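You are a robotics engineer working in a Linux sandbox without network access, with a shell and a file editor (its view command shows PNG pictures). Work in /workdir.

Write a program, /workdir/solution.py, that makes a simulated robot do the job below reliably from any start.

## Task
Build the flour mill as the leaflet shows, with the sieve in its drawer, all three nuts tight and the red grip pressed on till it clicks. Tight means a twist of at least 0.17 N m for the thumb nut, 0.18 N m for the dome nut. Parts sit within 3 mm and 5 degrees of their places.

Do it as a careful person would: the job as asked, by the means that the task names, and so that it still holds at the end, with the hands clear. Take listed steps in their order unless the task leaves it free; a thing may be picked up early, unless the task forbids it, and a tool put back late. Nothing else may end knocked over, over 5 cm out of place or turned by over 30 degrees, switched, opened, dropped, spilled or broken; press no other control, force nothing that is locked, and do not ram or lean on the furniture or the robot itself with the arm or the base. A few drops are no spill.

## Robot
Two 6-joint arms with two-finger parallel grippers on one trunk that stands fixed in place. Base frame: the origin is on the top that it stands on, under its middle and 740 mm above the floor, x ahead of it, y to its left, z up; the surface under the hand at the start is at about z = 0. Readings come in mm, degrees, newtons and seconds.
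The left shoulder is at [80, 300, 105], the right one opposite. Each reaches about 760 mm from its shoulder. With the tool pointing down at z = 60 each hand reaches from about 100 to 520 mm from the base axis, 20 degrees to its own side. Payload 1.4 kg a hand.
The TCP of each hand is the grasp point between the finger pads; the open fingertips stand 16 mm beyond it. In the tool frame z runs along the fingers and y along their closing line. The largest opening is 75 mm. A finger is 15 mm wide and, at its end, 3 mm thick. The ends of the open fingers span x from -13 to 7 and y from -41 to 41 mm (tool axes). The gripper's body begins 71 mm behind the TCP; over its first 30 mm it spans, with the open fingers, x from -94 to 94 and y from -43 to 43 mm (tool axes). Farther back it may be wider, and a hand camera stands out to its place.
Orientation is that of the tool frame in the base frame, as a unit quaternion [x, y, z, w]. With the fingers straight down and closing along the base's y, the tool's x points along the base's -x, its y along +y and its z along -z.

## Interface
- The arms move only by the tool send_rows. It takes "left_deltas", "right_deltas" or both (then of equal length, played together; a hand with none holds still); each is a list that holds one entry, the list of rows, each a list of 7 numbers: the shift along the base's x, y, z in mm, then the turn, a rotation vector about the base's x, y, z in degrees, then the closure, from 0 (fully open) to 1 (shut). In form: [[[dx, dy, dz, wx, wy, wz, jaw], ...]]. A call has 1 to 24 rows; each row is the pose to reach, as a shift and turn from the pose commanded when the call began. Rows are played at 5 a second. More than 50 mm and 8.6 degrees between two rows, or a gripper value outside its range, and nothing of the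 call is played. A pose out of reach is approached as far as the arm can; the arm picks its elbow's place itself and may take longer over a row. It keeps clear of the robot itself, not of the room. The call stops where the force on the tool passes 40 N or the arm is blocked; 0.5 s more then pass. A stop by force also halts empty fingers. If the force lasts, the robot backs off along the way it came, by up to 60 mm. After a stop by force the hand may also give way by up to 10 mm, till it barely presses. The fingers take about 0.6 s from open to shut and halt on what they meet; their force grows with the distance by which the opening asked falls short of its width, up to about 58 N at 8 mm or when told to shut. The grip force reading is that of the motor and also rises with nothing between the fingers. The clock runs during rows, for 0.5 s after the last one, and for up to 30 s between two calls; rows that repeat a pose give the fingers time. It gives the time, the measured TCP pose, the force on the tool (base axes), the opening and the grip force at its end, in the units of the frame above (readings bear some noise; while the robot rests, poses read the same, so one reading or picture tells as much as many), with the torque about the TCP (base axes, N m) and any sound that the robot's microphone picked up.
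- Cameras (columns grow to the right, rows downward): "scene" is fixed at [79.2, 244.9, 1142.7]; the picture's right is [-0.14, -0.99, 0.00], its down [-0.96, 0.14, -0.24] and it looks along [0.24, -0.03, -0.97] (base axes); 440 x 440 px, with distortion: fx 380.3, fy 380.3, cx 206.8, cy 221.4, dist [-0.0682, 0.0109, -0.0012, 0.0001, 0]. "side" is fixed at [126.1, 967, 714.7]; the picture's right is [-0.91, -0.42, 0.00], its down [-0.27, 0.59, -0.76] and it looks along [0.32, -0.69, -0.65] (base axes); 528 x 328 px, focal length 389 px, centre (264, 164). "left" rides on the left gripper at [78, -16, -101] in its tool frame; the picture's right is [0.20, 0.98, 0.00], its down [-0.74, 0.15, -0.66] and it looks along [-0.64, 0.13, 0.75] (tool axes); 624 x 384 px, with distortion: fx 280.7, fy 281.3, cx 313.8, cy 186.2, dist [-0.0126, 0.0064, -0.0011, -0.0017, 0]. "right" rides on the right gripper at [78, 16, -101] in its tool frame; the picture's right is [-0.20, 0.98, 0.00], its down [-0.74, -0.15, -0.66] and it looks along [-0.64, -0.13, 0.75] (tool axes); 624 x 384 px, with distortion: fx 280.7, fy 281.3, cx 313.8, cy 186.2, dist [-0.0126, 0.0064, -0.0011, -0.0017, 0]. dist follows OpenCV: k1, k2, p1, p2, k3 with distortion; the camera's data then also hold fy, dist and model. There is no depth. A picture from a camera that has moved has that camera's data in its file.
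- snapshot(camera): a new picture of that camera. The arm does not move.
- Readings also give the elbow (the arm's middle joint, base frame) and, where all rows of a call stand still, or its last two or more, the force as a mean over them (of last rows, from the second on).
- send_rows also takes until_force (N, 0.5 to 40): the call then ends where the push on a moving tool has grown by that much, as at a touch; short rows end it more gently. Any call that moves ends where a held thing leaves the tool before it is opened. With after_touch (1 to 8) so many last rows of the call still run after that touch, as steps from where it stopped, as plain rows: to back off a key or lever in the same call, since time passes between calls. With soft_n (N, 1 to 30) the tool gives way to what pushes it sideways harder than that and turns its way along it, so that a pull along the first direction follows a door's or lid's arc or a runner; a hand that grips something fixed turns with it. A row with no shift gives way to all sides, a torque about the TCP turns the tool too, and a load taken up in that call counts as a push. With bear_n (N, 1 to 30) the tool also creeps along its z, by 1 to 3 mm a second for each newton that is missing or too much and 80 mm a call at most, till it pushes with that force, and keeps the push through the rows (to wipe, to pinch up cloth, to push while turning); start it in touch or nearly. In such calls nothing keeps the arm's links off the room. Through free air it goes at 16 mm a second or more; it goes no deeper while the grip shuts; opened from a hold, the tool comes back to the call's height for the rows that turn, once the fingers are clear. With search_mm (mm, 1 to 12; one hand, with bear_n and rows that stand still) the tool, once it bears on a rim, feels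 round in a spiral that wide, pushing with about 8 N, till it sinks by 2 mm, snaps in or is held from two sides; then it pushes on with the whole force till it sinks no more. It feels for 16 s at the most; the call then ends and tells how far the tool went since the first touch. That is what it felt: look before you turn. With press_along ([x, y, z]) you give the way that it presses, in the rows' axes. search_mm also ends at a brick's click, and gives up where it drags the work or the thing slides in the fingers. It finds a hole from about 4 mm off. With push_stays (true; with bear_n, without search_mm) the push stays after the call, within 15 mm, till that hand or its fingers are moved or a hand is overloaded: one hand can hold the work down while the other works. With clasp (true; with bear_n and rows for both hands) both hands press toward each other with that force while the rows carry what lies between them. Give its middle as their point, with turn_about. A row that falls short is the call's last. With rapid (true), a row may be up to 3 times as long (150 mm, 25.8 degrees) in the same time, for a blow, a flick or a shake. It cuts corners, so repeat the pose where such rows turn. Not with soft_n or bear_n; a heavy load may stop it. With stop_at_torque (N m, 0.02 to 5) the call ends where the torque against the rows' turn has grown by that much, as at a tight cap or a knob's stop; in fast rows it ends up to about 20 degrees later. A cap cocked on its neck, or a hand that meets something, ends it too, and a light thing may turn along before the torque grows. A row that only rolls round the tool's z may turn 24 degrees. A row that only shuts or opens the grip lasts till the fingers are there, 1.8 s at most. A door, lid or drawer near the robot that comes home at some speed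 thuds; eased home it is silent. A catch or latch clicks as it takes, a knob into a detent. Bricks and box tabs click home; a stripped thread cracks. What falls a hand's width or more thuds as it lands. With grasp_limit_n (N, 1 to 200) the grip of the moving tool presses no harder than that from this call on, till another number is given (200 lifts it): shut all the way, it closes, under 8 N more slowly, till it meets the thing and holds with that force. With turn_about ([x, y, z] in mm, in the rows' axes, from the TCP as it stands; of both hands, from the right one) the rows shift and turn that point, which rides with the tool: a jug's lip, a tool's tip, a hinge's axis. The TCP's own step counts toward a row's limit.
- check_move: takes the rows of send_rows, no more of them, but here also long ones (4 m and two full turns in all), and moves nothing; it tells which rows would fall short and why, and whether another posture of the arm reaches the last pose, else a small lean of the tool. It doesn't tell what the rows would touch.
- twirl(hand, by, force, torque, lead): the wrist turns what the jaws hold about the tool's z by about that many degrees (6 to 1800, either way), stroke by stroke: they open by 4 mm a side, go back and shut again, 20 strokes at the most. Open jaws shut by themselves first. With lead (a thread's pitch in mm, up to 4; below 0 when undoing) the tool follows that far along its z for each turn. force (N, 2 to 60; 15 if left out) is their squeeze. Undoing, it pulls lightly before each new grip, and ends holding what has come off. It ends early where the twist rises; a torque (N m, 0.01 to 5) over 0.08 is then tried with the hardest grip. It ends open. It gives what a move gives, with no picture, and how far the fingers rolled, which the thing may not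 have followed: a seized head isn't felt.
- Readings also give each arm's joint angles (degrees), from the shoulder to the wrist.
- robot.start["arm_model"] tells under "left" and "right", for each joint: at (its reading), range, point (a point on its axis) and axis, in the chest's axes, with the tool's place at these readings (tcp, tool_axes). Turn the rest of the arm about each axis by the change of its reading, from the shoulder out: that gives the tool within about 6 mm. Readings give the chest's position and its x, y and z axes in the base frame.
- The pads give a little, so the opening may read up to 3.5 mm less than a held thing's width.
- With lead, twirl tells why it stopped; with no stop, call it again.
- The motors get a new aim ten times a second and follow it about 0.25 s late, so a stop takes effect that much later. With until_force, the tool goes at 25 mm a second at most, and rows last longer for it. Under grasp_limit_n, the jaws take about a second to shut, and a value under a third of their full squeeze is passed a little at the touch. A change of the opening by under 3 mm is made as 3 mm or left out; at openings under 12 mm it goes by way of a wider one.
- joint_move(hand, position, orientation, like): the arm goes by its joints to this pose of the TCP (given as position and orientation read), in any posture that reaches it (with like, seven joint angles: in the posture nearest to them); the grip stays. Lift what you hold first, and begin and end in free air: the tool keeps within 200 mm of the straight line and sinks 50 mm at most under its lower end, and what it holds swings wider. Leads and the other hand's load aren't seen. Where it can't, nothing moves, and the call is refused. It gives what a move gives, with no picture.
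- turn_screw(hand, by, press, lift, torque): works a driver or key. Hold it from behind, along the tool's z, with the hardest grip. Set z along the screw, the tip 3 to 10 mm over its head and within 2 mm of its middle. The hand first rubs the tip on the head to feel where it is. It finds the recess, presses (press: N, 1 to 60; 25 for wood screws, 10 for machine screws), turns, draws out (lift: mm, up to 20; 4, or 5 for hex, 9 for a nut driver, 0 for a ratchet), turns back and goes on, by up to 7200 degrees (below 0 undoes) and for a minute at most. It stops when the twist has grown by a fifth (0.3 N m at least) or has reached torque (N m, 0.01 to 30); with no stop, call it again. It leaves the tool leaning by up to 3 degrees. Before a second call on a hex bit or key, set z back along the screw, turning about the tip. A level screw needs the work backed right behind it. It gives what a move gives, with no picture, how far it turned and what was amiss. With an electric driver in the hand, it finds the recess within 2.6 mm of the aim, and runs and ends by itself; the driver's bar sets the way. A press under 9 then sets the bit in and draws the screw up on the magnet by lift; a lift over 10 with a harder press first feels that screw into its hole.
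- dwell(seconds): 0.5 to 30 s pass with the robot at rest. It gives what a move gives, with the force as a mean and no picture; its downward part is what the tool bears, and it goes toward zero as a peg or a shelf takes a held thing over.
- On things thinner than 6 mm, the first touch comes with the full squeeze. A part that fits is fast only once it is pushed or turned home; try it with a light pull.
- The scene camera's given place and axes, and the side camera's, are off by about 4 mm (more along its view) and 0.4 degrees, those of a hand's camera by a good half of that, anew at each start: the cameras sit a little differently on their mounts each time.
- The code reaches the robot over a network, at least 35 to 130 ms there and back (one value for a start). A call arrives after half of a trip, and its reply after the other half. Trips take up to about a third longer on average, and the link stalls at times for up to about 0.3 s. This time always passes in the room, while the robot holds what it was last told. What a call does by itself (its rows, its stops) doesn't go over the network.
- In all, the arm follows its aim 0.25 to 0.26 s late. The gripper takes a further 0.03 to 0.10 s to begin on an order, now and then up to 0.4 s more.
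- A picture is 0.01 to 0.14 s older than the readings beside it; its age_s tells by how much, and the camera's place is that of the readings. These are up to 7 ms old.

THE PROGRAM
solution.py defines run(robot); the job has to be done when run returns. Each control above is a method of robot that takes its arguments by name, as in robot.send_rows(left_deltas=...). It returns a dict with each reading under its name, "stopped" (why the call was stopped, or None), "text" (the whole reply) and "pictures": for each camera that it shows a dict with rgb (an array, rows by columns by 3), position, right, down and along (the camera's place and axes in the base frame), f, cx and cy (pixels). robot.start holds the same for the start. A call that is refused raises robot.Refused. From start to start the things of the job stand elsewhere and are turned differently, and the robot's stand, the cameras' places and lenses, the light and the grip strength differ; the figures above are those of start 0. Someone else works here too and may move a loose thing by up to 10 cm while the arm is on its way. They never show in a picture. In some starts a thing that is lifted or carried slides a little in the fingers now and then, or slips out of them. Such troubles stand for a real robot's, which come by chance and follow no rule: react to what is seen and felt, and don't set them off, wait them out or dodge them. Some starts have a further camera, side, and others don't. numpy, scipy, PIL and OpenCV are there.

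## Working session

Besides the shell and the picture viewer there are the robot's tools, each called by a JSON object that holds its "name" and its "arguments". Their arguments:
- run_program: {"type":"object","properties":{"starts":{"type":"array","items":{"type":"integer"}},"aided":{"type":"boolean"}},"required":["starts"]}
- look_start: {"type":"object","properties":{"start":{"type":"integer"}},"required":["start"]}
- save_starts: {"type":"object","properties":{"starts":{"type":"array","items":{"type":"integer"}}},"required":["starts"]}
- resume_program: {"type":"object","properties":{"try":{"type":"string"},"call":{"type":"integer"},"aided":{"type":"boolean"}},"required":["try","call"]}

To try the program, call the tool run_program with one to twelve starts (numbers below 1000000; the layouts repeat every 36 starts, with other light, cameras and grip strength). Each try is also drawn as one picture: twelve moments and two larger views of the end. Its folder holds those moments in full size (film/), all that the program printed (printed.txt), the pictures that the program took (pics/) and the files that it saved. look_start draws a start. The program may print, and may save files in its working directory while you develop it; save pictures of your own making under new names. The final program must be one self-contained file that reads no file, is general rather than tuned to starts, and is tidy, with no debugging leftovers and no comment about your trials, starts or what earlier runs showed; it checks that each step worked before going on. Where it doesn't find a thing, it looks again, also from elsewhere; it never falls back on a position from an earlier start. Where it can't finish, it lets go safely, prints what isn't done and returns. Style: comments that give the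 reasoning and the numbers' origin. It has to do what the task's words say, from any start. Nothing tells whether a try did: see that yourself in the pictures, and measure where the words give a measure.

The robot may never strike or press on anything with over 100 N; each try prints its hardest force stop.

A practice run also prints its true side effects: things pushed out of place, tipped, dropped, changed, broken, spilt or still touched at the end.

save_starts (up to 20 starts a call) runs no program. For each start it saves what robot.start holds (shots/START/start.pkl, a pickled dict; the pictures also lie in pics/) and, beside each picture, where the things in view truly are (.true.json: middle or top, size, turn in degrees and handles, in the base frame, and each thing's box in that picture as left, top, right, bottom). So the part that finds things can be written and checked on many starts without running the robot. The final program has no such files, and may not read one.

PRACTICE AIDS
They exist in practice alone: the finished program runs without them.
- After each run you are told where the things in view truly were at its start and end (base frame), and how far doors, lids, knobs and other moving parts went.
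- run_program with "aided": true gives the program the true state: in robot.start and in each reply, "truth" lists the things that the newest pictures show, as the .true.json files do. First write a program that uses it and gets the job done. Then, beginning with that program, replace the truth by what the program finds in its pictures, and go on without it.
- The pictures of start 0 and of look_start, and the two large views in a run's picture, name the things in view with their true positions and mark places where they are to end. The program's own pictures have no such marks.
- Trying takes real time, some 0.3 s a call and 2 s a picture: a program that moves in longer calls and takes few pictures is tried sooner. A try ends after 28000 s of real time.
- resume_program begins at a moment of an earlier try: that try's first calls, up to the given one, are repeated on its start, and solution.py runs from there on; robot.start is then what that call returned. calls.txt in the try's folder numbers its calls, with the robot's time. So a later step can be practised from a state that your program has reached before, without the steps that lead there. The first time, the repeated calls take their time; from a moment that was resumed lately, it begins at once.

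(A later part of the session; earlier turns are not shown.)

```bash
cd /workdir; cat src/p50_arm.py src/p55_clear.py src/p60_world.py
```

```text
# ----------------------------------------------------------------------------
# Moving an arm. Poses here are true poses as far as the belief knows them;
# they are turned into the robot's own terms only when rows are sent.
# ----------------------------------------------------------------------------


class Trouble(Exception):
    """A step did not work; it may be tried again."""


class Lost(Trouble):
    """A thing is not where it was believed to be."""

    def __init__(self, thing, how="is not where it was"):
        super().__init__(f"the {thing.kind} {how}")
        self.thing = thing


STIFFNESS = np.radians([80, 80, 80, 10, 10, 10])  # N m a degree, from pressing on the table
WEIGHTS = {"ring": 2.7, "drawer": 1.7, "crank": 1.2, "hopper": 1.0, "shaft": 1.0}  # N, as the arm feels them
SLACK = np.array([0.6, 0.6, 0.6, 0.17, 0.17, 0.17])  # what the arm's error model leaves unexplained


def lookout(azimuth, roll):
    """Joint readings with the hand 225 mm up and drawn in, from where its camera overlooks the table."""
    return np.array([azimuth, -8, 88, 85, 0, roll], float)


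PARKED = {"left": lookout(62, -100), "right": lookout(-60, 100)}


def straining(q, point, force):
    """Joint aims so far beyond q that a point of the tool, if it is stopped, bears with just this force.
    Aiming along the force instead would push sideways too, as the wrist gives more than the arm."""
    tool, points, axes = linkage(q)
    torques = np.cross(axes, carry(tool, point) - points) @ force / 1000
    return np.clip(q + torques / STIFFNESS, JOINT_LOW, JOINT_HIGH)


def read_pose(reply, side):
    return pose(reply[side + "_position"], Rotation.from_quat(reply[side + "_orientation"]).as_matrix())


class Arm:
    def __init__(self, world, side):
        self.world, self.side, belief = world, side, world.belief
        start = world.robot.start
        self.origin = pose(ARM_BASE[side])
        self.aim = self.read = read_pose(start, side)  # commanded and measured pose, in the robot's terms
        self.base = Frame(belief, None, self.origin, [5, 5, 5, 1, 1, 0.3])
        self.joints = Joints(belief, self.base)
        self.joints.set(solve_joints(inverse(self.origin) @ self.read))
        self.tool = Frame(belief, self.joints, np.eye(4), SLACK)
        self.mount = inverse(self.read) @ Picture(start["pictures"][side]).reported
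        self.eye = Frame(belief, self.tool, self.mount, [1.4, 1.4, 3.2, 0.2, 0.2, 0.2])
        self.opening = self.width = float(start[side + "_gripper_width"])  # asked and measured
        self.force, self.torque = np.zeros(3), np.zeros(3)
        self.held, self.clasp = None, 0.0  # the thing in the fingers and their width on it

    @property
    def pose(self):
        return self.tool.pose

    def note(self, read):
        """Take in a new reading. The farther the arm went, the less the old slack tells of the new."""
        q = solve_joints(inverse(self.origin) @ read)
        if q is None:
            return
        way = norm(q - self.joints.read)
        self.read = read
        self.joints.set(q)
        if way > 0.1:
            keep, cov, rows = math.exp(-way / 20), self.world.belief.cov, self.tool.rows
            cov[rows, :] *= keep
            cov[:, rows] *= keep
            self.tool.local = nudged(np.eye(4), keep * difference(self.tool.local, np.eye(4)))
            self.tool.loosen(SLACK * math.sqrt(1 - keep * keep))
            self.joints.loosen([0.004 * math.sqrt(way)] * 6 + [0] * 6)

    def joints_for(self, T):
        """The joint readings at which the tool truly stands at T; None where it can't."""
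        q = solve_joints(inverse(self.base.pose) @ T @ inverse(self.tool.local))
        return None if q is None else 2 * q - self.joints.truly(q - self.joints.errors[:6]) - self.joints.errors[:6]

    def load(self):
        return [(body_of(t.kind), inverse(self.pose) @ t.pose) for t in self.world.things if t.rides_on(self.tool)]

    def keeps_level(self):
        return len(self.load()) > 1

    def radial(self, place):
        return bearing(place - self.origin[:3, 3])

    def command(self, q):
        return self.origin @ linkage(q)[0]

    def rows(self, aims, openings):
        return [[*(T[:3, 3] - self.aim[:3, 3]).tolist(), *turn_vector(T[:3, :3] @ self.aim[:3, :3].T).tolist(),
                 float(np.clip(1 - opening / FULL_OPENING, 0, 1))] for T, opening in zip(aims, openings)]

    def send(self, aims, openings=None, **options):
        """Play rows; returns why they stopped early, if they did."""
        openings = openings or [self.opening] * len(aims)
        for i in range(0, len(aims), 24):
            part = slice(i, i + 24)
            reply = self.world.call("send_rows", **{self.side + "_deltas": [self.rows(aims[part], openings[part])]},
                                    **options)
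            stopped = reply["stopped"] or next((key for key in reply if "out of reach" in key), None)
            self.aim, self.opening = aims[part][-1], openings[part][-1]
            if stopped:
                self.aim = self.read  # a stop sets the robot's command to where the tool is
            if self.held and self.opening == 0 and self.width < self.clasp - max(1.0, self.clasp / 3):
                thing, self.held = self.held, None
                thing.hand_to(None)
                thing.known = False
                raise Lost(thing, "has slipped out of the fingers")
            if stopped:
                return stopped
        return None

    def grip(self, opening, **options):
        self.send([self.aim], [opening], **options)
        return self.width

    def release(self, play):
        """Open by so much a side. First the strain is taken off the arm, or the freed hand would spring."""
        self.held = None
        self.glide(self.read, 6)
        self.grip(opened(self.width, play))

    def follow(self, corners, step=30.0, turn=6.0):
        """Go through these joint readings, straight between them in joint space."""
        way = [solve_joints(inverse(self.origin) @ self.aim)]
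        for goal in corners:
            probe = [self.command(q) for q in np.linspace(way[-1], goal, 9)]
            moves = np.array([difference(b, a) for a, b in zip(probe, probe[1:])])
            n = int(8.3 * max(norm(moves[:, :3], axis=1).max() / step, norm(moves[:, 3:], axis=1).max() / turn)) + 1
            way += list(np.linspace(way[-1], goal, n + 1)[1:])
        # Stretched out, the soft arm swings with a period of about a second: it is eased in and out.
        n = len(way) - 1
        marks = np.unique(np.r_[0.4, np.arange(1, n), n - np.array([1.45, 0.6, 0.3, 0.1, 0])].clip(0.4))
        aims = [self.command(np.array([np.interp(mark, range(n + 1), q) for q in np.transpose(way)])) for mark in marks]
        return self.send(aims + aims[-1:])

    def go(self, goal):
        """To these joint readings, round whatever is in the way."""
        pace = (30, 6) if self.held else (45, 8)
        stopped = self.follow(map(self.laden, Space(self).route(goal, self.world.random)), *pace)
        if stopped:
            raise Trouble(f"the {self.side} arm was stopped on its way: {stopped}")

    def travel(self, T):
        self.go(self.reachable(T))

    def park(self):
        if norm(self.joints.read - PARKED[self.side]) > 8:
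            self.go(PARKED[self.side])

    def reachable(self, T):
        q = self.joints_for(T)
        if joint_room(q) < 0.3:
            raise Trouble("out of reach")
        return q

    def aim_for(self, T):
        return self.command(self.reachable(T))

    def laden(self, q):
        """The joint aims that bring the arm to q in spite of its load's weight."""
        if not self.held:
            return q
        middle = carry(self.held.local, body_of(self.held.kind).middle)
        return straining(q, middle, UP * WEIGHTS.get(self.held.kind, 0.0))

    def strain(self):
        """How far the command lies beyond the tool, but for what the load's weight explains."""
        return (self.aim - self.command(self.laden(self.joints.read)))[:3, 3]

    def line_to(self, aim, step, start=None):
        start = self.aim if start is None else start
        move = difference(aim, start)
        n = int(max(norm(move[:3]) / step, norm(move[3:]) / 4.0)) + 1
        return [between(start, aim, k / n) for k in range(1, n + 1)]

    def move(self, T, step=15.0, **options):
        """Straight to the true pose T."""
        return self.glide(self.command(self.laden(self.reachable(T))), step, **options)

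    def withdraw(self, height):
        """Up from where the fingers are; at the end of the arm's reach also back along them."""
        back = -unit(self.pose[:3, 2] * (1, 1, 0))
        for share, slope in itertools.product((1.0, 0.6, 0.3), (0.0, 0.4, 1.0)):
            T = shifted(self.pose, (UP + back * slope) * height * share)
            if joint_room(self.joints_for(T)) > 0.5:
                return self.move(T)
        return None

    def push(self, T, step=15.0, **options):
        """Move the command by as much as the tool is short of T, keeping the lag that friction gives."""
        want = self.aim_for(T)
        aim = pose(self.aim[:3, 3] + want[:3, 3] - self.read[:3, 3],
                   want[:3, :3] @ self.read[:3, :3].T @ self.aim[:3, :3])
        return self.glide(aim, step, **options)

    def pressing(self, aim, point, force):
        q = solve_joints(inverse(self.origin) @ aim)
        if q is None:
            raise Trouble("out of reach")
        return self.command(straining(q, point, force))

    def glide(self, aim, step, **options):
        aims = self.line_to(aim, step)
        return self.send(aims + aims[-1:], **options)


def between(T0, T1, t):
    return nudged(T0, difference(T1, T0) * t)
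# ----------------------------------------------------------------------------
# Keeping clear of things.
# ----------------------------------------------------------------------------


class Body:
    """Solids with points on their edges, for measuring the gap to another body."""

    def __init__(self, solids, gap=6.0):
        self.solids = [s for s in solids if s.reach > 0 and s.colour]
        self.points = skin(self.solids, gap)
        self.middle = (self.points.min(0) + self.points.max(0)) / 2
        self.reach = norm(self.points - self.middle, axis=1).max()

    def distance(self, points, enough):
        """The least distance of the points from this body, or `enough` if it is more."""
        points = points[np.square(points - self.middle).sum(1) < (self.reach + enough) ** 2]
        for solid in self.solids if len(points) else ():
            near = points[np.square(points - solid.middle).sum(1) < (solid.reach + max(enough, 0)) ** 2]
            if len(near):
                enough = min(enough, solid.distance(near).min())
        return enough

    def gap(self, T, other, other_T, enough):
        D = inverse(T) @ other_T
        if norm(carry(D, other.middle) - self.middle) > self.reach + other.reach + enough:
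            return enough
        enough = self.distance(carry(D, other.points), enough)
        return other.distance(carry(inverse(D), self.points), enough)


@functools.lru_cache(maxsize=None)
def body_of(kind):
    return Body(SHAPES[kind])


@functools.lru_cache(maxsize=None)
def fingers_body(opening):
    return Body([Hull(c, "hand") for side in (-1, 1) for c in finger_corners(side, opening)], 8.0)


# The rails, the motor on the roll axis and the camera on its boom, as the other hand's camera shows them.
PALM = Body([box(-94, 10, -45, 45, -100, -62, "hand"), tube(32, 0, -170, -100, "hand", (-44, 0)),
             box(0, 75, -30, 30, -135, -108, "hand"), box(68, 100, -35, 35, -135, -95, "hand")], 12.0)
LINK_RADIUS = 42.0
# The robot refuses poses with its rails within 60 mm of its own upper arm's axis, or its camera within 36.
OWN_ROOM = np.where(PALM.points[::3, :1] > 12, 36.0, 60.0)


def link_points(base, q, first=1):
    """Points along the middles of an arm's links."""
    points = carry(base, linkage(q)[1][first:5])
    return np.vstack([a + np.outer(np.linspace(0, 1, int(norm(b - a) / 25) + 2), b - a)
                      for a, b in zip(points, points[1:])])


class Space:
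    """What one arm has to keep clear of, as things stand now. If `alone`, the other arm is taken to be
    parked, and if joint readings are given for it, to stand at those."""

    def __init__(self, arm, without=(), more=(), alone=False, other_at=None):
        world = arm.world
        self.arm, self.base = arm, arm.base.pose
        self.bodies = [(body_of(t.kind), t.pose) for t in world.things
                       if t.known and t not in without and not any(map(t.rides_on, [arm.tool, *without]))]
        other = world.other(arm)
        q = other.joints.truly(PARKED[other.side] if alone else other.joints.read if other_at is None else other_at)
        T = other.base.pose @ linkage(q)[0]
        self.bodies += [*world.obstacles, *world.clutter, *more, (PALM, T), (fingers_body(round(other.width)), T)]
        self.links = link_points(other.base.pose, q, 0)
        self.middles = np.array([carry(T, body.middle) for body, T in self.bodies])
        self.reaches = np.array([body.reach for body, _ in self.bodies])

    def gap_of(self, body, T, enough):
        near = norm(self.middles - carry(T, body.middle), axis=1) < self.reaches + body.reach + enough
        for i in np.flatnonzero(near):
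            enough = body.gap(T, *self.bodies[i], enough)
        return enough

    def gap(self, q, opening, load=(), enough=15.0, tips=True):
        """The least gap at these joint readings. `load` lists (body, pose in the tool's frame).
        Without `tips` the fingers and the load may be at the table."""
        q = self.arm.joints.truly(q)
        T = self.base @ linkage(q)[0]
        links = link_points(self.base, q)
        for body, at in [(PALM, T), (fingers_body(round(opening)), T)] + [(b, T @ G) for b, G in load]:
            if tips or body is PALM:
                enough = min(enough, carry(at, body.points)[:, 2].min())
            # The palm is allowed 4 mm less, as the big joints' errors act on it by a long lever.
            enough = self.gap_of(body, at, enough + 4) - 4 if body is PALM else self.gap_of(body, at, enough)
        own = np.vstack([self.base[:3, 3] - np.outer((0, 35, 70), UP), links[:9]])
        hand = carry(T, PALM.points[::3])
        enough = min(enough, (cdist(hand, own) - OWN_ROOM).min(), cdist(hand, self.links).min() - LINK_RADIUS - 10,
                     cdist(links, self.links).min() - 2 * LINK_RADIUS - 10)
        near = cdist(self.middles, links).min(1) < self.reaches + LINK_RADIUS + enough
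        for i in np.flatnonzero(near):
            body, at = self.bodies[i]
            enough = body.distance(carry(inverse(at), links), enough + LINK_RADIUS) - LINK_RADIUS
        return enough

    def free_between(self, q0, q1, margin, opening, load):
        """Is the straight way in joint space clear? The wider a gap, the longer the next stride."""
        speed = np.abs(q1 - q0) @ np.radians([560, 560, 420, 260, 210, 150])  # bounds any point's way
        t = 0.0
        while t < 1:
            gap = self.gap(q0 + t * (q1 - q0), opening, load, 60.0)
            if gap < margin:
                return False
            t += max(10.0, 1.5 * (gap - margin)) / max(speed, 1.0)
        return True

    def route(self, goal, random):
        """Joint readings to go through to the goal: straight if it is near, else over the top."""
        arm = self.arm
        opening, load, start = arm.width, arm.load(), arm.joints.read
        gaps = [self.gap(q, opening, load, 16.0) for q in (start, goal)]
        if gaps[1] < 0:
            raise Trouble("no room for the hand")

        def raised(q, height, inward=0.0):
            T = self.base @ linkage(q)[0]
            out = heading(arm.radial(T[:3, 3]))
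            T = shifted(T, UP * height - out * inward)
            for lean in (0, 8, 16, 24, 32, 44)[:3 if arm.keeps_level() else 6]:  # leaning out reaches higher
                high = arm.joints_for(turned(T, np.cross(out, UP) * lean, T[:3, 3]))
                if joint_room(high) > 2:
                    return high
            return None

        @functools.lru_cache(maxsize=None)
        def free(a, b, margin):
            for end, gap in zip((start, goal), gaps):
                if tuple(end) in (a, b):  # a leg can't be any clearer than its ends
                    margin = min(margin, gap - 2)
            return self.free_between(np.array(a), np.array(b), margin, opening, load)

        ends = [(self.base @ linkage(q)[0])[:3, 3] for q in (start, goal)]
        ways = [[raised(q, max(0, level - end[2]), inward) for q, end in zip((start, goal), ends)]
                for inward in (0, 60) for level in (130, 170, 210, 250, 290, 320)]
        if norm(ends[1] - ends[0]) < 120 or min(end[2] for end in ends) > 100:
            ways.insert(0, [])
        for margin in (14.0, 8.0, 4.0, 1.5):
            for t in random.uniform(0.2, 0.8, 50):
                ways.append([raised(start, random.uniform(10, 200), random.uniform(-40, 100)),
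                             raised(start + t * (goal - start), random.uniform(40, 260), random.uniform(-40, 160)),
                             raised(goal, random.uniform(10, 200), random.uniform(-40, 100))])
            for way in ways:
                way = [start] + [q for q in way if q is not None] + [goal]
                legs = [(tuple(a), tuple(b)) for a, b in zip(way, way[1:])]
                if all(free(*leg, margin) for leg in legs[:1] + legs[:0:-1]):
                    return way[1:]
        raise Trouble("no clear way")
# ----------------------------------------------------------------------------
# The world as the program knows it, and how pictures improve that.
# ----------------------------------------------------------------------------

KIT = ["leaflet", "leaflet", "case", "drawer", "sieve", "rack", "shaft", "pillar", "pillar", "cone", "ring",
       "hopper", "bridge", "thumb nut", "thumb nut", "bush", "spacer", "crank", "dome nut", "grip"]
TALL = ("shaft", "pillar")
# How far parts that have been put in may be off their seats, in mm and degrees: the drawer may stand
# out, the bridge may jam askew, a pillar can't lean on its rod, and the crank turns freely.
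PLAY = {"sieve": (1.5, 1.5, 2, 2, 2, 1), "drawer": (0.5, 5, 0.3, 0.3, 0.3, 0.5), "bridge": (0.5, 0.5, 5, 3, 4, 0.5),
        "pillar": (0.3, 0.3, 5, 0.3, 0.3, 0), "crank": (0.8, 0.8, 3, 3, 3, 7)}

# The robot's own fixed parts, as the scene camera shows them: the mast, and the arms' feet and plates.
STAND = [tube(56, 0, 0, 70, "robot"), tube(36, 0, 70, 700, "robot"),
         *(tube(42, 0, 0, 105, "robot", (60, y)) for y in (-300, 300)),
         *(box(24, 98, y - 103, y + 103, 0, 8, "robot") for y in (-300, 300))]
# The hands keep out of the space behind the left arm, where a counter stands, and off the back wall.
ROOM = [box(-300, -20, 380, 900, 0, 400, "room"), box(695, 750, -800, 800, 0, 600, "room")]


def pose_spread(shifts, turns, about):
    """Nudges of one sigma each, as columns, with the turns taken about a point."""
    return adjoint(pose(about)) @ np.diag([*shifts, *turns])


def lying(kind, shift, turn):
    """The spread of a thing that lies flat on the table."""
    return np.array([shift, shift, 0.05, 0.05, 0.05, 0 if kind in ROUND else turn])


class World:
    def __init__(self, robot):
        self.robot, self.belief = robot, Belief()
        self.random = np.random.default_rng(0)
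        self.things = [Thing(self.belief, kind) for kind in KIT]
        racked = [self.the("shaft"), *self.all("pillar")]
        for thing, (_, y) in zip(racked, RACKED):
            thing.put(self.the("rack"), pose((0, y, RACK_FLOOR)), [0.8, 0.8, 0.5, 1, 1, 0])
        self.obstacles = [(Body([solid], 14.0), np.eye(4)) for solid in STAND[:2] + STAND[4:] + ROOM]
        self.arms = {side: Arm(self, side) for side in ARM_BASE}
        self.builder, self.helper = self.arms["left"], self.arms["right"]
        self.overhead = Frame(self.belief, None, Picture(robot.start["pictures"]["scene"]).reported,
                              [4, 4, 8, 0.5, 0.5, 0.5])
        self.tones, self.seen, self.heard = {}, {}, ""
        self.leeway = 0.0  # by so many mm a plan may cut the usual gaps, once a step has failed with them
        self.clutter, self.field = [], None  # strange things, and the part of the table that the kit lay on

    def all(self, kind):
        return [thing for thing in self.things if thing.kind == kind]

    def the(self, kind):
        return self.all(kind)[0]

    def loose(self):
        """The parts that lie on the table."""
        return [t for t in self.things if t.known and not t.parent and t.kind not in ("case", "rack", "leaflet")]

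    def other(self, arm):
        return next(a for a in self.arms.values() if a is not arm)

    def holder(self, thing):
        return next((arm for arm in self.arms.values() if arm.held is thing), None)

    def call(self, name, **arguments):
        try:
            reply = getattr(self.robot, name)(**arguments)
        except self.robot.Refused as refusal:
            raise Trouble(f"{name} was refused: {refusal}") from None
        self.heard += str(reply.get("heard") or "")
        for side, arm in self.arms.items():
            if side + "_position" in reply:
                arm.note(read_pose(reply, side))
                arm.width = float(reply[side + "_gripper_width"])
                arm.force = np.array(reply.get(side + "_mean force", reply[side + "_wrist_force"]), float)
                arm.torque = np.array(reply[side + "_ft_torque"], float)
        return reply

    def hiders(self, but=None):
        """All that may stand between a camera and a thing."""
        bodies = [(t.solids, t.pose) for t in self.things if t.known and t is not but]
        return bodies + [(hand_solids(round(arm.width, 1)), arm.pose) for arm in self.arms.values()]

    def balance(self, picture, camera, eye):
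        """Cameras differ in brightness and colour cast, so colours are judged against the table's."""
        pixels = np.stack(np.meshgrid(*(np.arange(4, n, 12) for n in picture.size)), -1).reshape(-1, 2)
        rays = picture.rays(pixels) @ eye[:3, :3].T
        x, y, _ = (eye[:3, 3] - rays * (eye[2, 3] / np.minimum(rays[:, 2:], -1e-6))).T
        bare = (x > 0) & (x < 500) & (np.abs(y) < 500)
        bare[bare] = cast(self.hiders(), eye[:3, 3], rays[bare])[1] < 0
        if bare.sum() > 60 or camera not in self.tones and bare.any():
            self.tones[camera] = np.median(picture.tone[pixels[bare, 1], pixels[bare, 0]], axis=0)
        picture.table = self.tones.get(camera, np.median(picture.tone, axis=(0, 1)))

    def snapshot(self, arm=None):
        """A picture from an arm's camera, or else from the scene camera."""
        camera = arm.side if arm else "scene"
        picture = Picture(self.call("snapshot", camera=camera)["pictures"][camera])
        if arm:
            arm.note(picture.reported @ inverse(arm.mount))  # given to more digits than the reading
        self.balance(picture, camera, (arm.eye if arm else self.overhead).pose)
        return picture

    def set_mount(self, arm, picture):
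        """The fingers are at a known place in the tool's frame: they show how the camera sits."""
        link = self.belief.link(arm.tool, arm.eye)
        found = fit(picture, arm.eye.pose, hand_solids(round(arm.width, 1)), arm.pose, [],
                    link @ self.belief.cov @ link.T, self.random)
        if found and found.edge > 0.4:
            self.belief.learn(link, found.weight, found.pull)

    def doubts(self, thing):
        """What may have happened to a thing unseen, as (nudge, covariance): a slide between the fingers,
        a push on the table, or a part not being quite down."""
        if self.holder(thing):
            slide = adjoint(inverse(thing.local)) @ pose_spread((3, 0.3, 3), (0.5, 5, 0.5), (0, 0, FINGER_TIP - 4))
            along = np.diag(np.square([0, 0, 10 if thing.kind in TALL else 2, 0, 0, 0]))
            return [(np.zeros(6), slide @ slide.T + along)]
        spread = PLAY.get(thing.kind, (0.5, 0.5, 4, 2, 2, 0)) if thing.parent else lying(thing.kind, 6, 5)
        nudges = [np.zeros(6)]
        if thing.kind == "sieve" and thing.parent:  # it may hang on the drawer's rim by any of its sides
            nudges += [np.r_[0, 0, 11, 13.5 * heading(angle)] for angle in (0, 90, 180, 270)]
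        return [(nudge, np.diag(np.square(spread))) for nudge in nudges]

    def measure(self, picture, eye, thing, wary=False):
        """Fit one thing to a picture and learn from it. True if it was seen, False if it is not
        where it should be, None if too little of it is in view. When wary, wider searches are made too."""
        link, hiders = self.belief.link(thing, eye), self.hiders(thing)
        cov = link @ self.belief.cov @ link.T

        def attempt(nudge, doubt):
            return fit(picture, eye.pose, thing.solids, nudged(thing.pose, nudge), hiders, cov + doubt, self.random)

        found, mishap = attempt(np.zeros(6), 0), None
        if found is None or found.count < 20:
            return None
        for doubt in self.doubts(thing) if wary or thing.kind == "crank" else ():
            wide = attempt(*doubt)
            if wide and wide.good and wide.count > 0.5 * found.count and wide.score > found.score + 0.06:
                found, mishap = wide, doubt
        if mishap:
            thing.correct(mishap[0])
            self.belief.cov[thing.rows, thing.rows] += mishap[1]
        self.log_fit(picture, eye, thing, found, bool(mishap))
        if found.good:
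            self.belief.learn(self.belief.link(thing, eye), found.weight, found.pull)
        return found.good if found.good or found.count >= 40 or thing.kind in ROUND else None

    def log_fit(self, *details):
        pass

    def look(self, arm, *wanted, extra=2):
        """Take a picture with a hand's camera and measure the wanted things, after the `extra` others
        that show largest, which steady the estimate. Tells whether all the wanted ones were seen."""
        picture = self.snapshot(arm)
        eye = inverse(arm.eye.pose)
        sizes = {}
        for thing in self.things:
            body = body_of(thing.kind)
            middle = carry(eye @ thing.pose, body.middle)
            near = 0 < middle[2] < 420 and picture.inside(picture.project(middle))
            if thing in wanted or near and thing.known and thing.kind != "leaflet":
                sizes[thing] = body.reach / norm(middle) * (1.0 if thing.solids[0].colour in TONES else 0.2)
        order = sorted(sizes, key=sizes.get, reverse=True)
        spare = [thing for thing in order if thing not in wanted][extra:]
        self.seen = {thing: self.measure(picture, arm.eye, thing, thing in wanted[:1] or thing in wanted and thing.parent)
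                     for thing in order if thing not in spare}
        return all(self.seen[thing] for thing in wanted)
```

```bash
cd /workdir; cat src/p62_find.py src/p64_survey.py
```

```text
# ----------------------------------------------------------------------------
# Finding things. All pictures are laid over one chart of the table, where a
# thing's colour falls on the same place from every side. The best places on
# that chart are then judged by fitting the thing's edges to the pictures.
# ----------------------------------------------------------------------------

CELL = 3.0
CHART = np.stack(np.meshgrid(np.arange(-10, 700, CELL), np.arange(-880, 800, CELL), indexing="ij"), -1)

# What a thing is sought by: colours and level edges, each at the height where it shows best.
# The rack is sought with its pillars and shaft in it.
SIGNS = {
    "leaflet": (("paper", 5), ("paper", 70), ("paper", 130), ("edge", 0)),
    "case": (("brown", 74), ("green", 80), ("edge", 74)),
    "drawer": (("wood", 30), ("brown", 40), ("edge", 46)),
    "sieve": (("mesh", 6), ("edge", 19)),
    "full rack": (("black", 55), ("edge", 21), ("edge", 77)),
    "bridge": (("green", 8), ("edge", 10)),
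    "crank": (("black", 8), ("edge", 10)),
    "hopper": (("green", 35), ("edge", 46)),
    "ring": (("grey", 22), ("edge", 28)),
    "pillar": (("black", 50), ("edge", 72)),
    "cone": (("cream", 12), ("edge", 26)),
    "bush": (("white", 15), ("edge", 18)),
    "grip": (("red", 28), ("edge", 37)),
    "spacer": (("copper", 7), ("edge", 9)),
    "thumb nut": (("brass", 9), ("edge", 12)),
    "dome nut": (("mirror", 12), ("edge", 14)),
}
TWO_FOLD = ("case", "sieve", "bridge")  # from above, these look the same half a turn on
SIZES = (("leaflet", "case"), ("drawer", "sieve", "rack", "bridge", "crank", "hopper", "ring"),
         ("pillar", "cone", "bush", "grip", "spacer", "thumb nut"), ("dome nut",))
LANDMARKS = ("leaflet", "case", "drawer", "sieve", "rack", "bridge", "hopper", "ring")


def link_solids(arm):
    """The upper arm and forearm as (solids, pose), for telling what they hide."""
    points = carry(arm.base.pose, arm.joints.points[1:4])
        axes = Rotation.align_vectors([b - a], [UP])[0].as_matrix()
        yield [tube(LINK_RADIUS + 6, 0, -30, norm(b - a) + 30, "robot")], pose(a, axes)


class View:
    """A picture that is kept, with the arms as they stood for it."""

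    def __init__(self, world, arm=None):
        self.world, self.picture = world, world.snapshot(arm)
        self.eye = arm.eye if arm else world.overhead
        self.reads = [(a, a.read) for a in world.arms.values()]
        self.settle()

    @contextlib.contextmanager
    def recalled(self):
        now = [(arm, arm.read) for arm, _ in self.reads]
        for arm, read in self.reads:
            arm.note(read)
        yield
        self.settle()
        for arm, read in now:
            arm.note(read)

    def settle(self):
        """Keep the camera's pose and the robot's shape as they are now believed to have been."""
        self.at, self.robot = self.eye.pose, [(STAND, np.eye(4))]
        for arm, _ in self.reads:
            self.robot += [(hand_solids(round(arm.width, 1)), arm.pose), *link_solids(arm)]
            if arm.eye is not self.eye:
                self.robot.append((PALM.solids, arm.pose))
        self.depth = None

    def hiders(self):
        return self.robot + [(t.solids, t.pose) for t in self.world.things if t.known]

    def weights(self, points):
        """The points' pixels, and how finely each is seen: 0 where it is hidden or out of view."""
        picture = self.picture
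        if self.depth is None:
            grid = np.stack(np.meshgrid(*(np.arange(1.5, n, 4) for n in picture.size)), -1)
            depth = cast(self.hiders(), self.at[:3, 3], picture.rays(grid) @ self.at[:3, :3].T)[0]
            self.depth = cv2.erode(np.minimum(depth, 9999).reshape(grid.shape[:2]).astype(np.float32), np.ones((2, 2)))
        rays = (points - self.at[:3, 3]).astype(np.float32)
        local = rays @ self.at[:3, :3].astype(np.float32)
        pixels, far = picture.project(local).astype(np.float32), np.sqrt(np.einsum("...i,...i", rays, rays))
        seen = (local[..., 2] > 0.55 * far) & (far < cv2.remap(self.depth, pixels / 4 - 0.375, None, cv2.INTER_NEAREST))
        return pixels, seen * np.sqrt(np.abs(rays[..., 2]) / far) * float(picture.focal[0]) / far


def chart(views, sign, height):
    """At each place at that height, the mean over the views of a colour's likeness or of the edges' grain."""
    points = np.dstack([CHART, np.full(CHART.shape[:2], height)])
    total, weights = 0.0, 0.08
    for view in views:
        pixels, weight = view.weights(points)
        if sign == "edge":
            shown = edge_grain(sample(view.picture.tone, pixels), 0.06)
            weight = cv2.erode(weight, np.ones((3, 3)))
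        else:
            shown = sample(view.picture.likeness(sign, 0.7), pixels)[..., None]
        total, weights = total + weight[..., None] * shown, weights + weight[..., None]
    return (total / weights).astype(np.float32)


@functools.lru_cache(maxsize=None)
def template(kind, sign, height, yaw):
    """A small chart of a sign, round the thing's middle. Colours count against it just outside it."""
    body = body_of(kind)
    n, T = int(body.reach / CELL) + 6, spun(yaw) @ pose(-body.middle * (1, 1, 0))
    if sign == "edge":
        points, tangents = (np.vstack(e) for e in zip(*(s.edges(UP * 1e4, 1.0) for s in SHAPES[kind] if s.drawn)))
        level = (np.abs(points[:, 2] - height) < 2) & (np.abs(tangents[:, 2]) < 0.1)
        x, y, _ = T[:3, :3] @ tangents[level].T
        grain = np.zeros((2 * n + 1, 2 * n + 1, 2), np.float32)
        np.add.at(grain, tuple((carry(T, points[level])[:, :2] / CELL + n).round().astype(int).T),
                  np.c_[x * x - y * y, -2 * x * y] / level.sum())
        return cv2.GaussianBlur(grain, (0, 0), 0.6)
    grid = np.stack(np.meshgrid(*[np.arange(-n, n + 1) * CELL] * 2, indexing="ij"), -1)
    rays = unit(np.c_[grid.reshape(-1, 2), np.full(grid.size // 2, -1e4)])
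    depth, _, colour = (a.reshape(grid.shape[:2]) for a in cast([(SHAPES[kind], T)], UP * 1e4, rays))
    on = (colour == sign) & (np.abs(1e4 - depth - height) < 30)
    off = cv2.dilate(on.astype(np.uint8), cv2.getStructuringElement(cv2.MORPH_ELLIPSE, (9, 9))) > 0
    off &= ~binary_fill_holes(colour == sign)
    return (on / on.sum() - off / off.sum()).astype(np.float32)[..., None]


def likely_places(views, kind, count):
    """The best matches of a thing's signs on the chart, as (match, pose)."""
    body, period = body_of(kind), 180 if kind in TWO_FOLD else 360
    yaws = np.array([0] if kind in ROUND else [-6, 0, 6] if kind == "leaflet" else range(0, period, 9))
    match = np.zeros((len(yaws), *CHART.shape[:2]), np.float32)
    for sign, height in SIGNS[kind]:
        plan = cv2.split(chart(views, sign, height))
        share = 0.5 / sum((other == "edge") == (sign == "edge") for other, _ in SIGNS[kind])
        for k, yaw in enumerate(yaws):
            for layer, pattern in zip(plan, cv2.split(template(kind, sign, height, yaw))):
                match[k] += share * cv2.filter2D(layer, -1, pattern, borderType=cv2.BORDER_CONSTANT)
    for _ in range(count):
        k, i, j = np.unravel_index(match.argmax(), match.shape)
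        yield float(match[k, i, j]), upright(*CHART[i, j], 0, yaws[k]) @ pose(-body.middle * (1, 1, 0))
        alike = np.abs(wrap(yaws - yaws[k], period)) < 50
        match[alike[:, None, None] & (norm(CHART - CHART[i, j], axis=2) < 0.8 * body.reach + 6)] = -1


def ranked_views(views, kind, T):
    body = body_of(kind)
    points = carry(T, body.points[None, ::len(body.points) // 30 + 1])
    weights = {view: view.weights(points)[1].mean() for view in views}
    return sorted((view for view in views if weights[view] > 0.05), key=weights.get, reverse=True)


def judge(world, views, kind, T):
    """Fit a thing near T to the views that show it best: the evidence for it, and the fitted pose."""
    spread = np.array([30, 30, 1.5, 0.5, 0.5, 4] if kind == "leaflet" else [7, 7, 1.5, 0.5, 0.5, 7 * (kind not in ROUND)])
    chance = 0.3 if kind == "dome nut" else 0.4  # what a fit scores on things that it isn't meant for
    evidence = 0.0
    for view in ranked_views(views, kind, T)[:4]:
        found = fit(view.picture, view.at, SHAPES[kind], T, view.hiders(), np.diag(spread ** 2), world.random)
        if found:
            evidence += (found.score - chance) * min(1.0, found.count / 40)
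        if found and found.good:
            T = nudged(T, found.nudge)
            T, spread = upright(*T[:2, 3], 0, yaw_of(T)), np.minimum(spread, [4, 4, 2, 1, 1, 2.5])
        if evidence < -0.12:
            break
    return evidence, T


def opening_shows(views, T):
    """Above zero if the case's black floor shows where it would at T, and its back wall likewise.
    Edges hardly tell this pose from the one half a turn on."""
    total = 0.0
    for view, side in itertools.product(views, (-1, 1)):
        if side * carry(inverse(T), view.at[:3, 3])[1] > 80:
            points = carry(T, [[(x, 64 * side, z) for x in range(-45, 46, 6)] for z in range(14, 58, 4)])
            pixels, weights = view.weights(points)
            rays = unit(points - view.at[:3, 3]).reshape(-1, 3)
            colours = [cast([(SHAPES["case"], T @ spun(turn))], view.at[:3, 3], rays)[2] for turn in (0, 180)]
            for name in ("black", "brown"):
                likeness = sample(view.picture.likeness(name, 0), pixels) * weights
                total += likeness.ravel() @ ((colours[0] == name) * 1.0 - (colours[1] == name))
    return total


def offers_for(world, views, kind, wanted):
    """(score, pose) for the likeliest places of a kind of thing."""
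    offers, least = [], 0.1
    for match, T in likely_places(views, kind, wanted + (4 if kind in ROUND else 7)):
        if match < least:
            break
        evidence, T = judge(world, views, kind, T)
        if kind == "case" and opening_shows(views, T) < 0:
            T = T @ spun(180)
        world.note("offer", kind, round(match, 2), round(evidence, 2), T[:2, 3], round(yaw_of(T)))
        offers.append((evidence + 2 * match, T))
        if sum(score > 1.5 for score, _ in offers) >= wanted:
            least = max(least, 0.7 * match)
    return offers


def locate(world, views, things):
    """Seek these things on the table, the large ones first. Those that are found become known."""
    for thing in things:
        show(world, thing, False)
    for size in SIZES:
        for view in views:
            view.depth = None
        wanted = collections.Counter(thing.kind for thing in things if thing.kind in size)
        offers = [(score, kind, T) for kind in wanted
                  for score, T in offers_for(world, views, "full rack" if kind == "rack" else kind, wanted[kind])]
        offers.sort(key=lambda offer: 0.7 * sum(t.misses(offer[2][:3, 3]) for t in world.all(offer[1])) - offer[0])
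        for score, kind, T in offers:
            thing = next((t for t in things if t.kind == kind and not t.known), None)
            body = body_of(kind)
            overlaps = any(body.gap(T, body_of(t.kind), t.pose, 0.0) < -4 or t.kind == kind
                           and norm(t.place - T[:3, 3]) < body.reach for t in world.things if t.known)
            if thing and not overlaps and score > 0.8:
                world.note("took", kind, round(score, 2))
                thing.put(None, T, lying(kind, 8, 6))
                show(world, thing, True)


def show(world, thing, known):
    """Whatever rides on a thing is lost and found with it."""
    for other in world.things:
        if other is thing or other.rides_on(thing):
            other.known = known


def learn_from(world, views, things):
    """Measure the things in all views, those that show largest first: they are the hardest to mistake.
    Tells for each in how many more views it was seen than missed."""
    def size(view, thing):
        body = body_of(thing.kind)
        points = carry(thing.pose, body.points[::len(body.points) // 30 + 1])
        local = carry(inverse(view.at), points)
        share = ((local[:, 2] > 0) & view.picture.inside(view.picture.project(local))).mean()
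        return share * min(body.reach, 110) * view.picture.focal[0] / norm(local, axis=1).mean()

    def shown(view):
        return sorted(((size(view, t), n, t) for n, t in enumerate(things) if t.known), reverse=True)

    votes = collections.Counter()
    for view in sorted(views, key=lambda v: (v.eye is not world.overhead, -sum(s for s, _, _ in shown(v)))):
        with view.recalled():
            world.note("\nview", views.index(view))
            for pixels, _, thing in shown(view):
                if pixels > 6:
                    votes[thing] += {True: 1, False: -1, None: 0}[world.measure(view.picture, view.eye, thing)]
    for view in views:
        with view.recalled():
            pass
    return votes


def find_clutter(world, views):
    """Coloured things that are not of the kit, as upright drums of a cup's height."""
    def vivid(picture):
        return np.clip(norm((picture.tone - picture.table)[..., 1:], axis=2) / 0.25 - 1, 0, 1)

    points = np.dstack([CHART, np.full(CHART.shape[:2], 6.0)])
    total, weights = 0.0, 0.04
    for view in views:
        view.depth = None
        pixels, weight = view.weights(points)
        total, weights = total + weight * sample(vivid(view.picture), pixels), weights + weight
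    taken = cv2.morphologyEx((total / weights > 0.6).astype(np.uint8), cv2.MORPH_CLOSE, np.ones((3, 3)))
    room = cv2.distanceTransform(binary_fill_holes(taken).astype(np.uint8), cv2.DIST_L2, 5) * CELL
    world.clutter = []
    while room.max() > 10:
        i, j = np.unravel_index(room.argmax(), room.shape)
        T = upright(*CHART[i, j])
        gap = min((body_of(t.kind).distance(carry(inverse(t.pose), T[None, :3, 3]), 999)
                   for t in world.things if t.known and t.kind != "leaflet"), default=0)
        if 8 < gap < 200:  # farther from the kit the hands do not go down
            world.clutter.append((Body([tube(room[i, j] + 2, 0, 0, 46, "clutter")], 10.0), T))
        room[norm(CHART - CHART[i, j], axis=2) < room[i, j] + 5] = 0
# ----------------------------------------------------------------------------
# Looking over the table.
# ----------------------------------------------------------------------------

# Azimuth and roll of the lookouts. Between them they see each place from two sides or more.
LOOKOUTS = {"right": ((65, 0), (55, -70), (0, 20), (-60, 100)),
            "left": ((-65, 0), (-45, 100), (-10, 0), (50, 0), (62, -100))}


def look_round(world, arm, lookouts):
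    """Views from those of the lookouts that the arm can get to."""
    views = []
    for azimuth, roll in lookouts:
        with contextlib.suppress(Trouble):
            arm.go(lookout(azimuth, roll))
            views.append(View(world, arm))
    return views


def tour(world, turn=0):
    """Views from all lookouts, or from others that lie so many degrees aside, and from above."""
    views = []
    for side, lookouts in LOOKOUTS.items():
        arm = world.arms[side]
        views += look_round(world, arm, [(azimuth + turn, roll * (1 - abs(turn) / 40) - 2 * turn)
                                         for azimuth, roll in lookouts])
        arm.park()
    return views + [View(world)]


def rise(arm):
    """From the start pose straight up to above everything, leaning out just as far as that needs."""
    x, y, _ = arm.read[:3, 3]
    arm.follow([solve_joints(inverse(arm.origin) @ pose((x, y, z), ry(-lean) @ FINGERS_DOWN))
                for z, lean in ((135, 2), (170, 9), (205, 16), (232, 22))] + [lookout(0, 0)])


def make_out(world, views):
    """Find all things in pictures whose cameras may be degrees off. The scene camera is off least, so
    the large things that it shows come first and set the other cameras right."""
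    things = [thing for thing in world.things if thing.kind not in TALL]
    if not any(thing.known for thing in things):
        locate(world, views[-1:], [thing for thing in things if thing.kind in LANDMARKS])
    learn_from(world, views, world.things)
    locate(world, views, things)
    learn_from(world, views, world.things)


def survey(world):
    for side, arm in world.arms.items():
        world.set_mount(arm, Picture(world.robot.start["pictures"][side]))
        rise(arm)
    views = []
    for turn in (0, 20, -20):
        views += tour(world, turn)
        make_out(world, views)
        if all(thing.known for thing in world.things):
            break
    missing = [thing.kind for thing in world.things if not thing.known and thing.kind != "leaflet"]
    if missing:
        raise Trouble("not found: " + ", ".join(missing))
    find_clutter(world, views)
    kit = [carry(t.pose, body_of(t.kind).points)[:, :2] for t in world.things if t.kind != "leaflet"]
    world.field = ConvexHull(np.vstack(kit)).equations


def search(world, thing):
    """Look for a lost thing on the table: first round where it was, then everywhere."""
    last = thing.place
    arm = min(world.arms.values(), key=lambda a: norm(a.origin[:2, 3] - last[:2]))
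    nearest = min(world.arms.values(), key=lambda a: norm(a.pose[:2, 3] - last[:2]))
    views = [View(world, nearest)]
    world.other(arm).park()
    azimuth = float(np.clip(arm.radial(last), -75, 75))
    for turn in (None, 0, 20):
        if turn is None:
            views += look_round(world, arm, [(azimuth - 15, 55), (azimuth + 15, -55)]) + [View(world)]
        else:
            views = views + tour(world, turn)
        if learn_from(world, views[-10:], world.things)[thing] > 1 and thing.misses(last) < 2:
            world.note("found", thing.kind, "where it was")
            return True
        locate(world, views, [thing])
        if thing.known:
            learn_from(world, views, [thing])
            world.note("found", thing.kind, thing.place, "moved", round(norm(thing.place[:2] - last[:2])))
            return True
    return False
```

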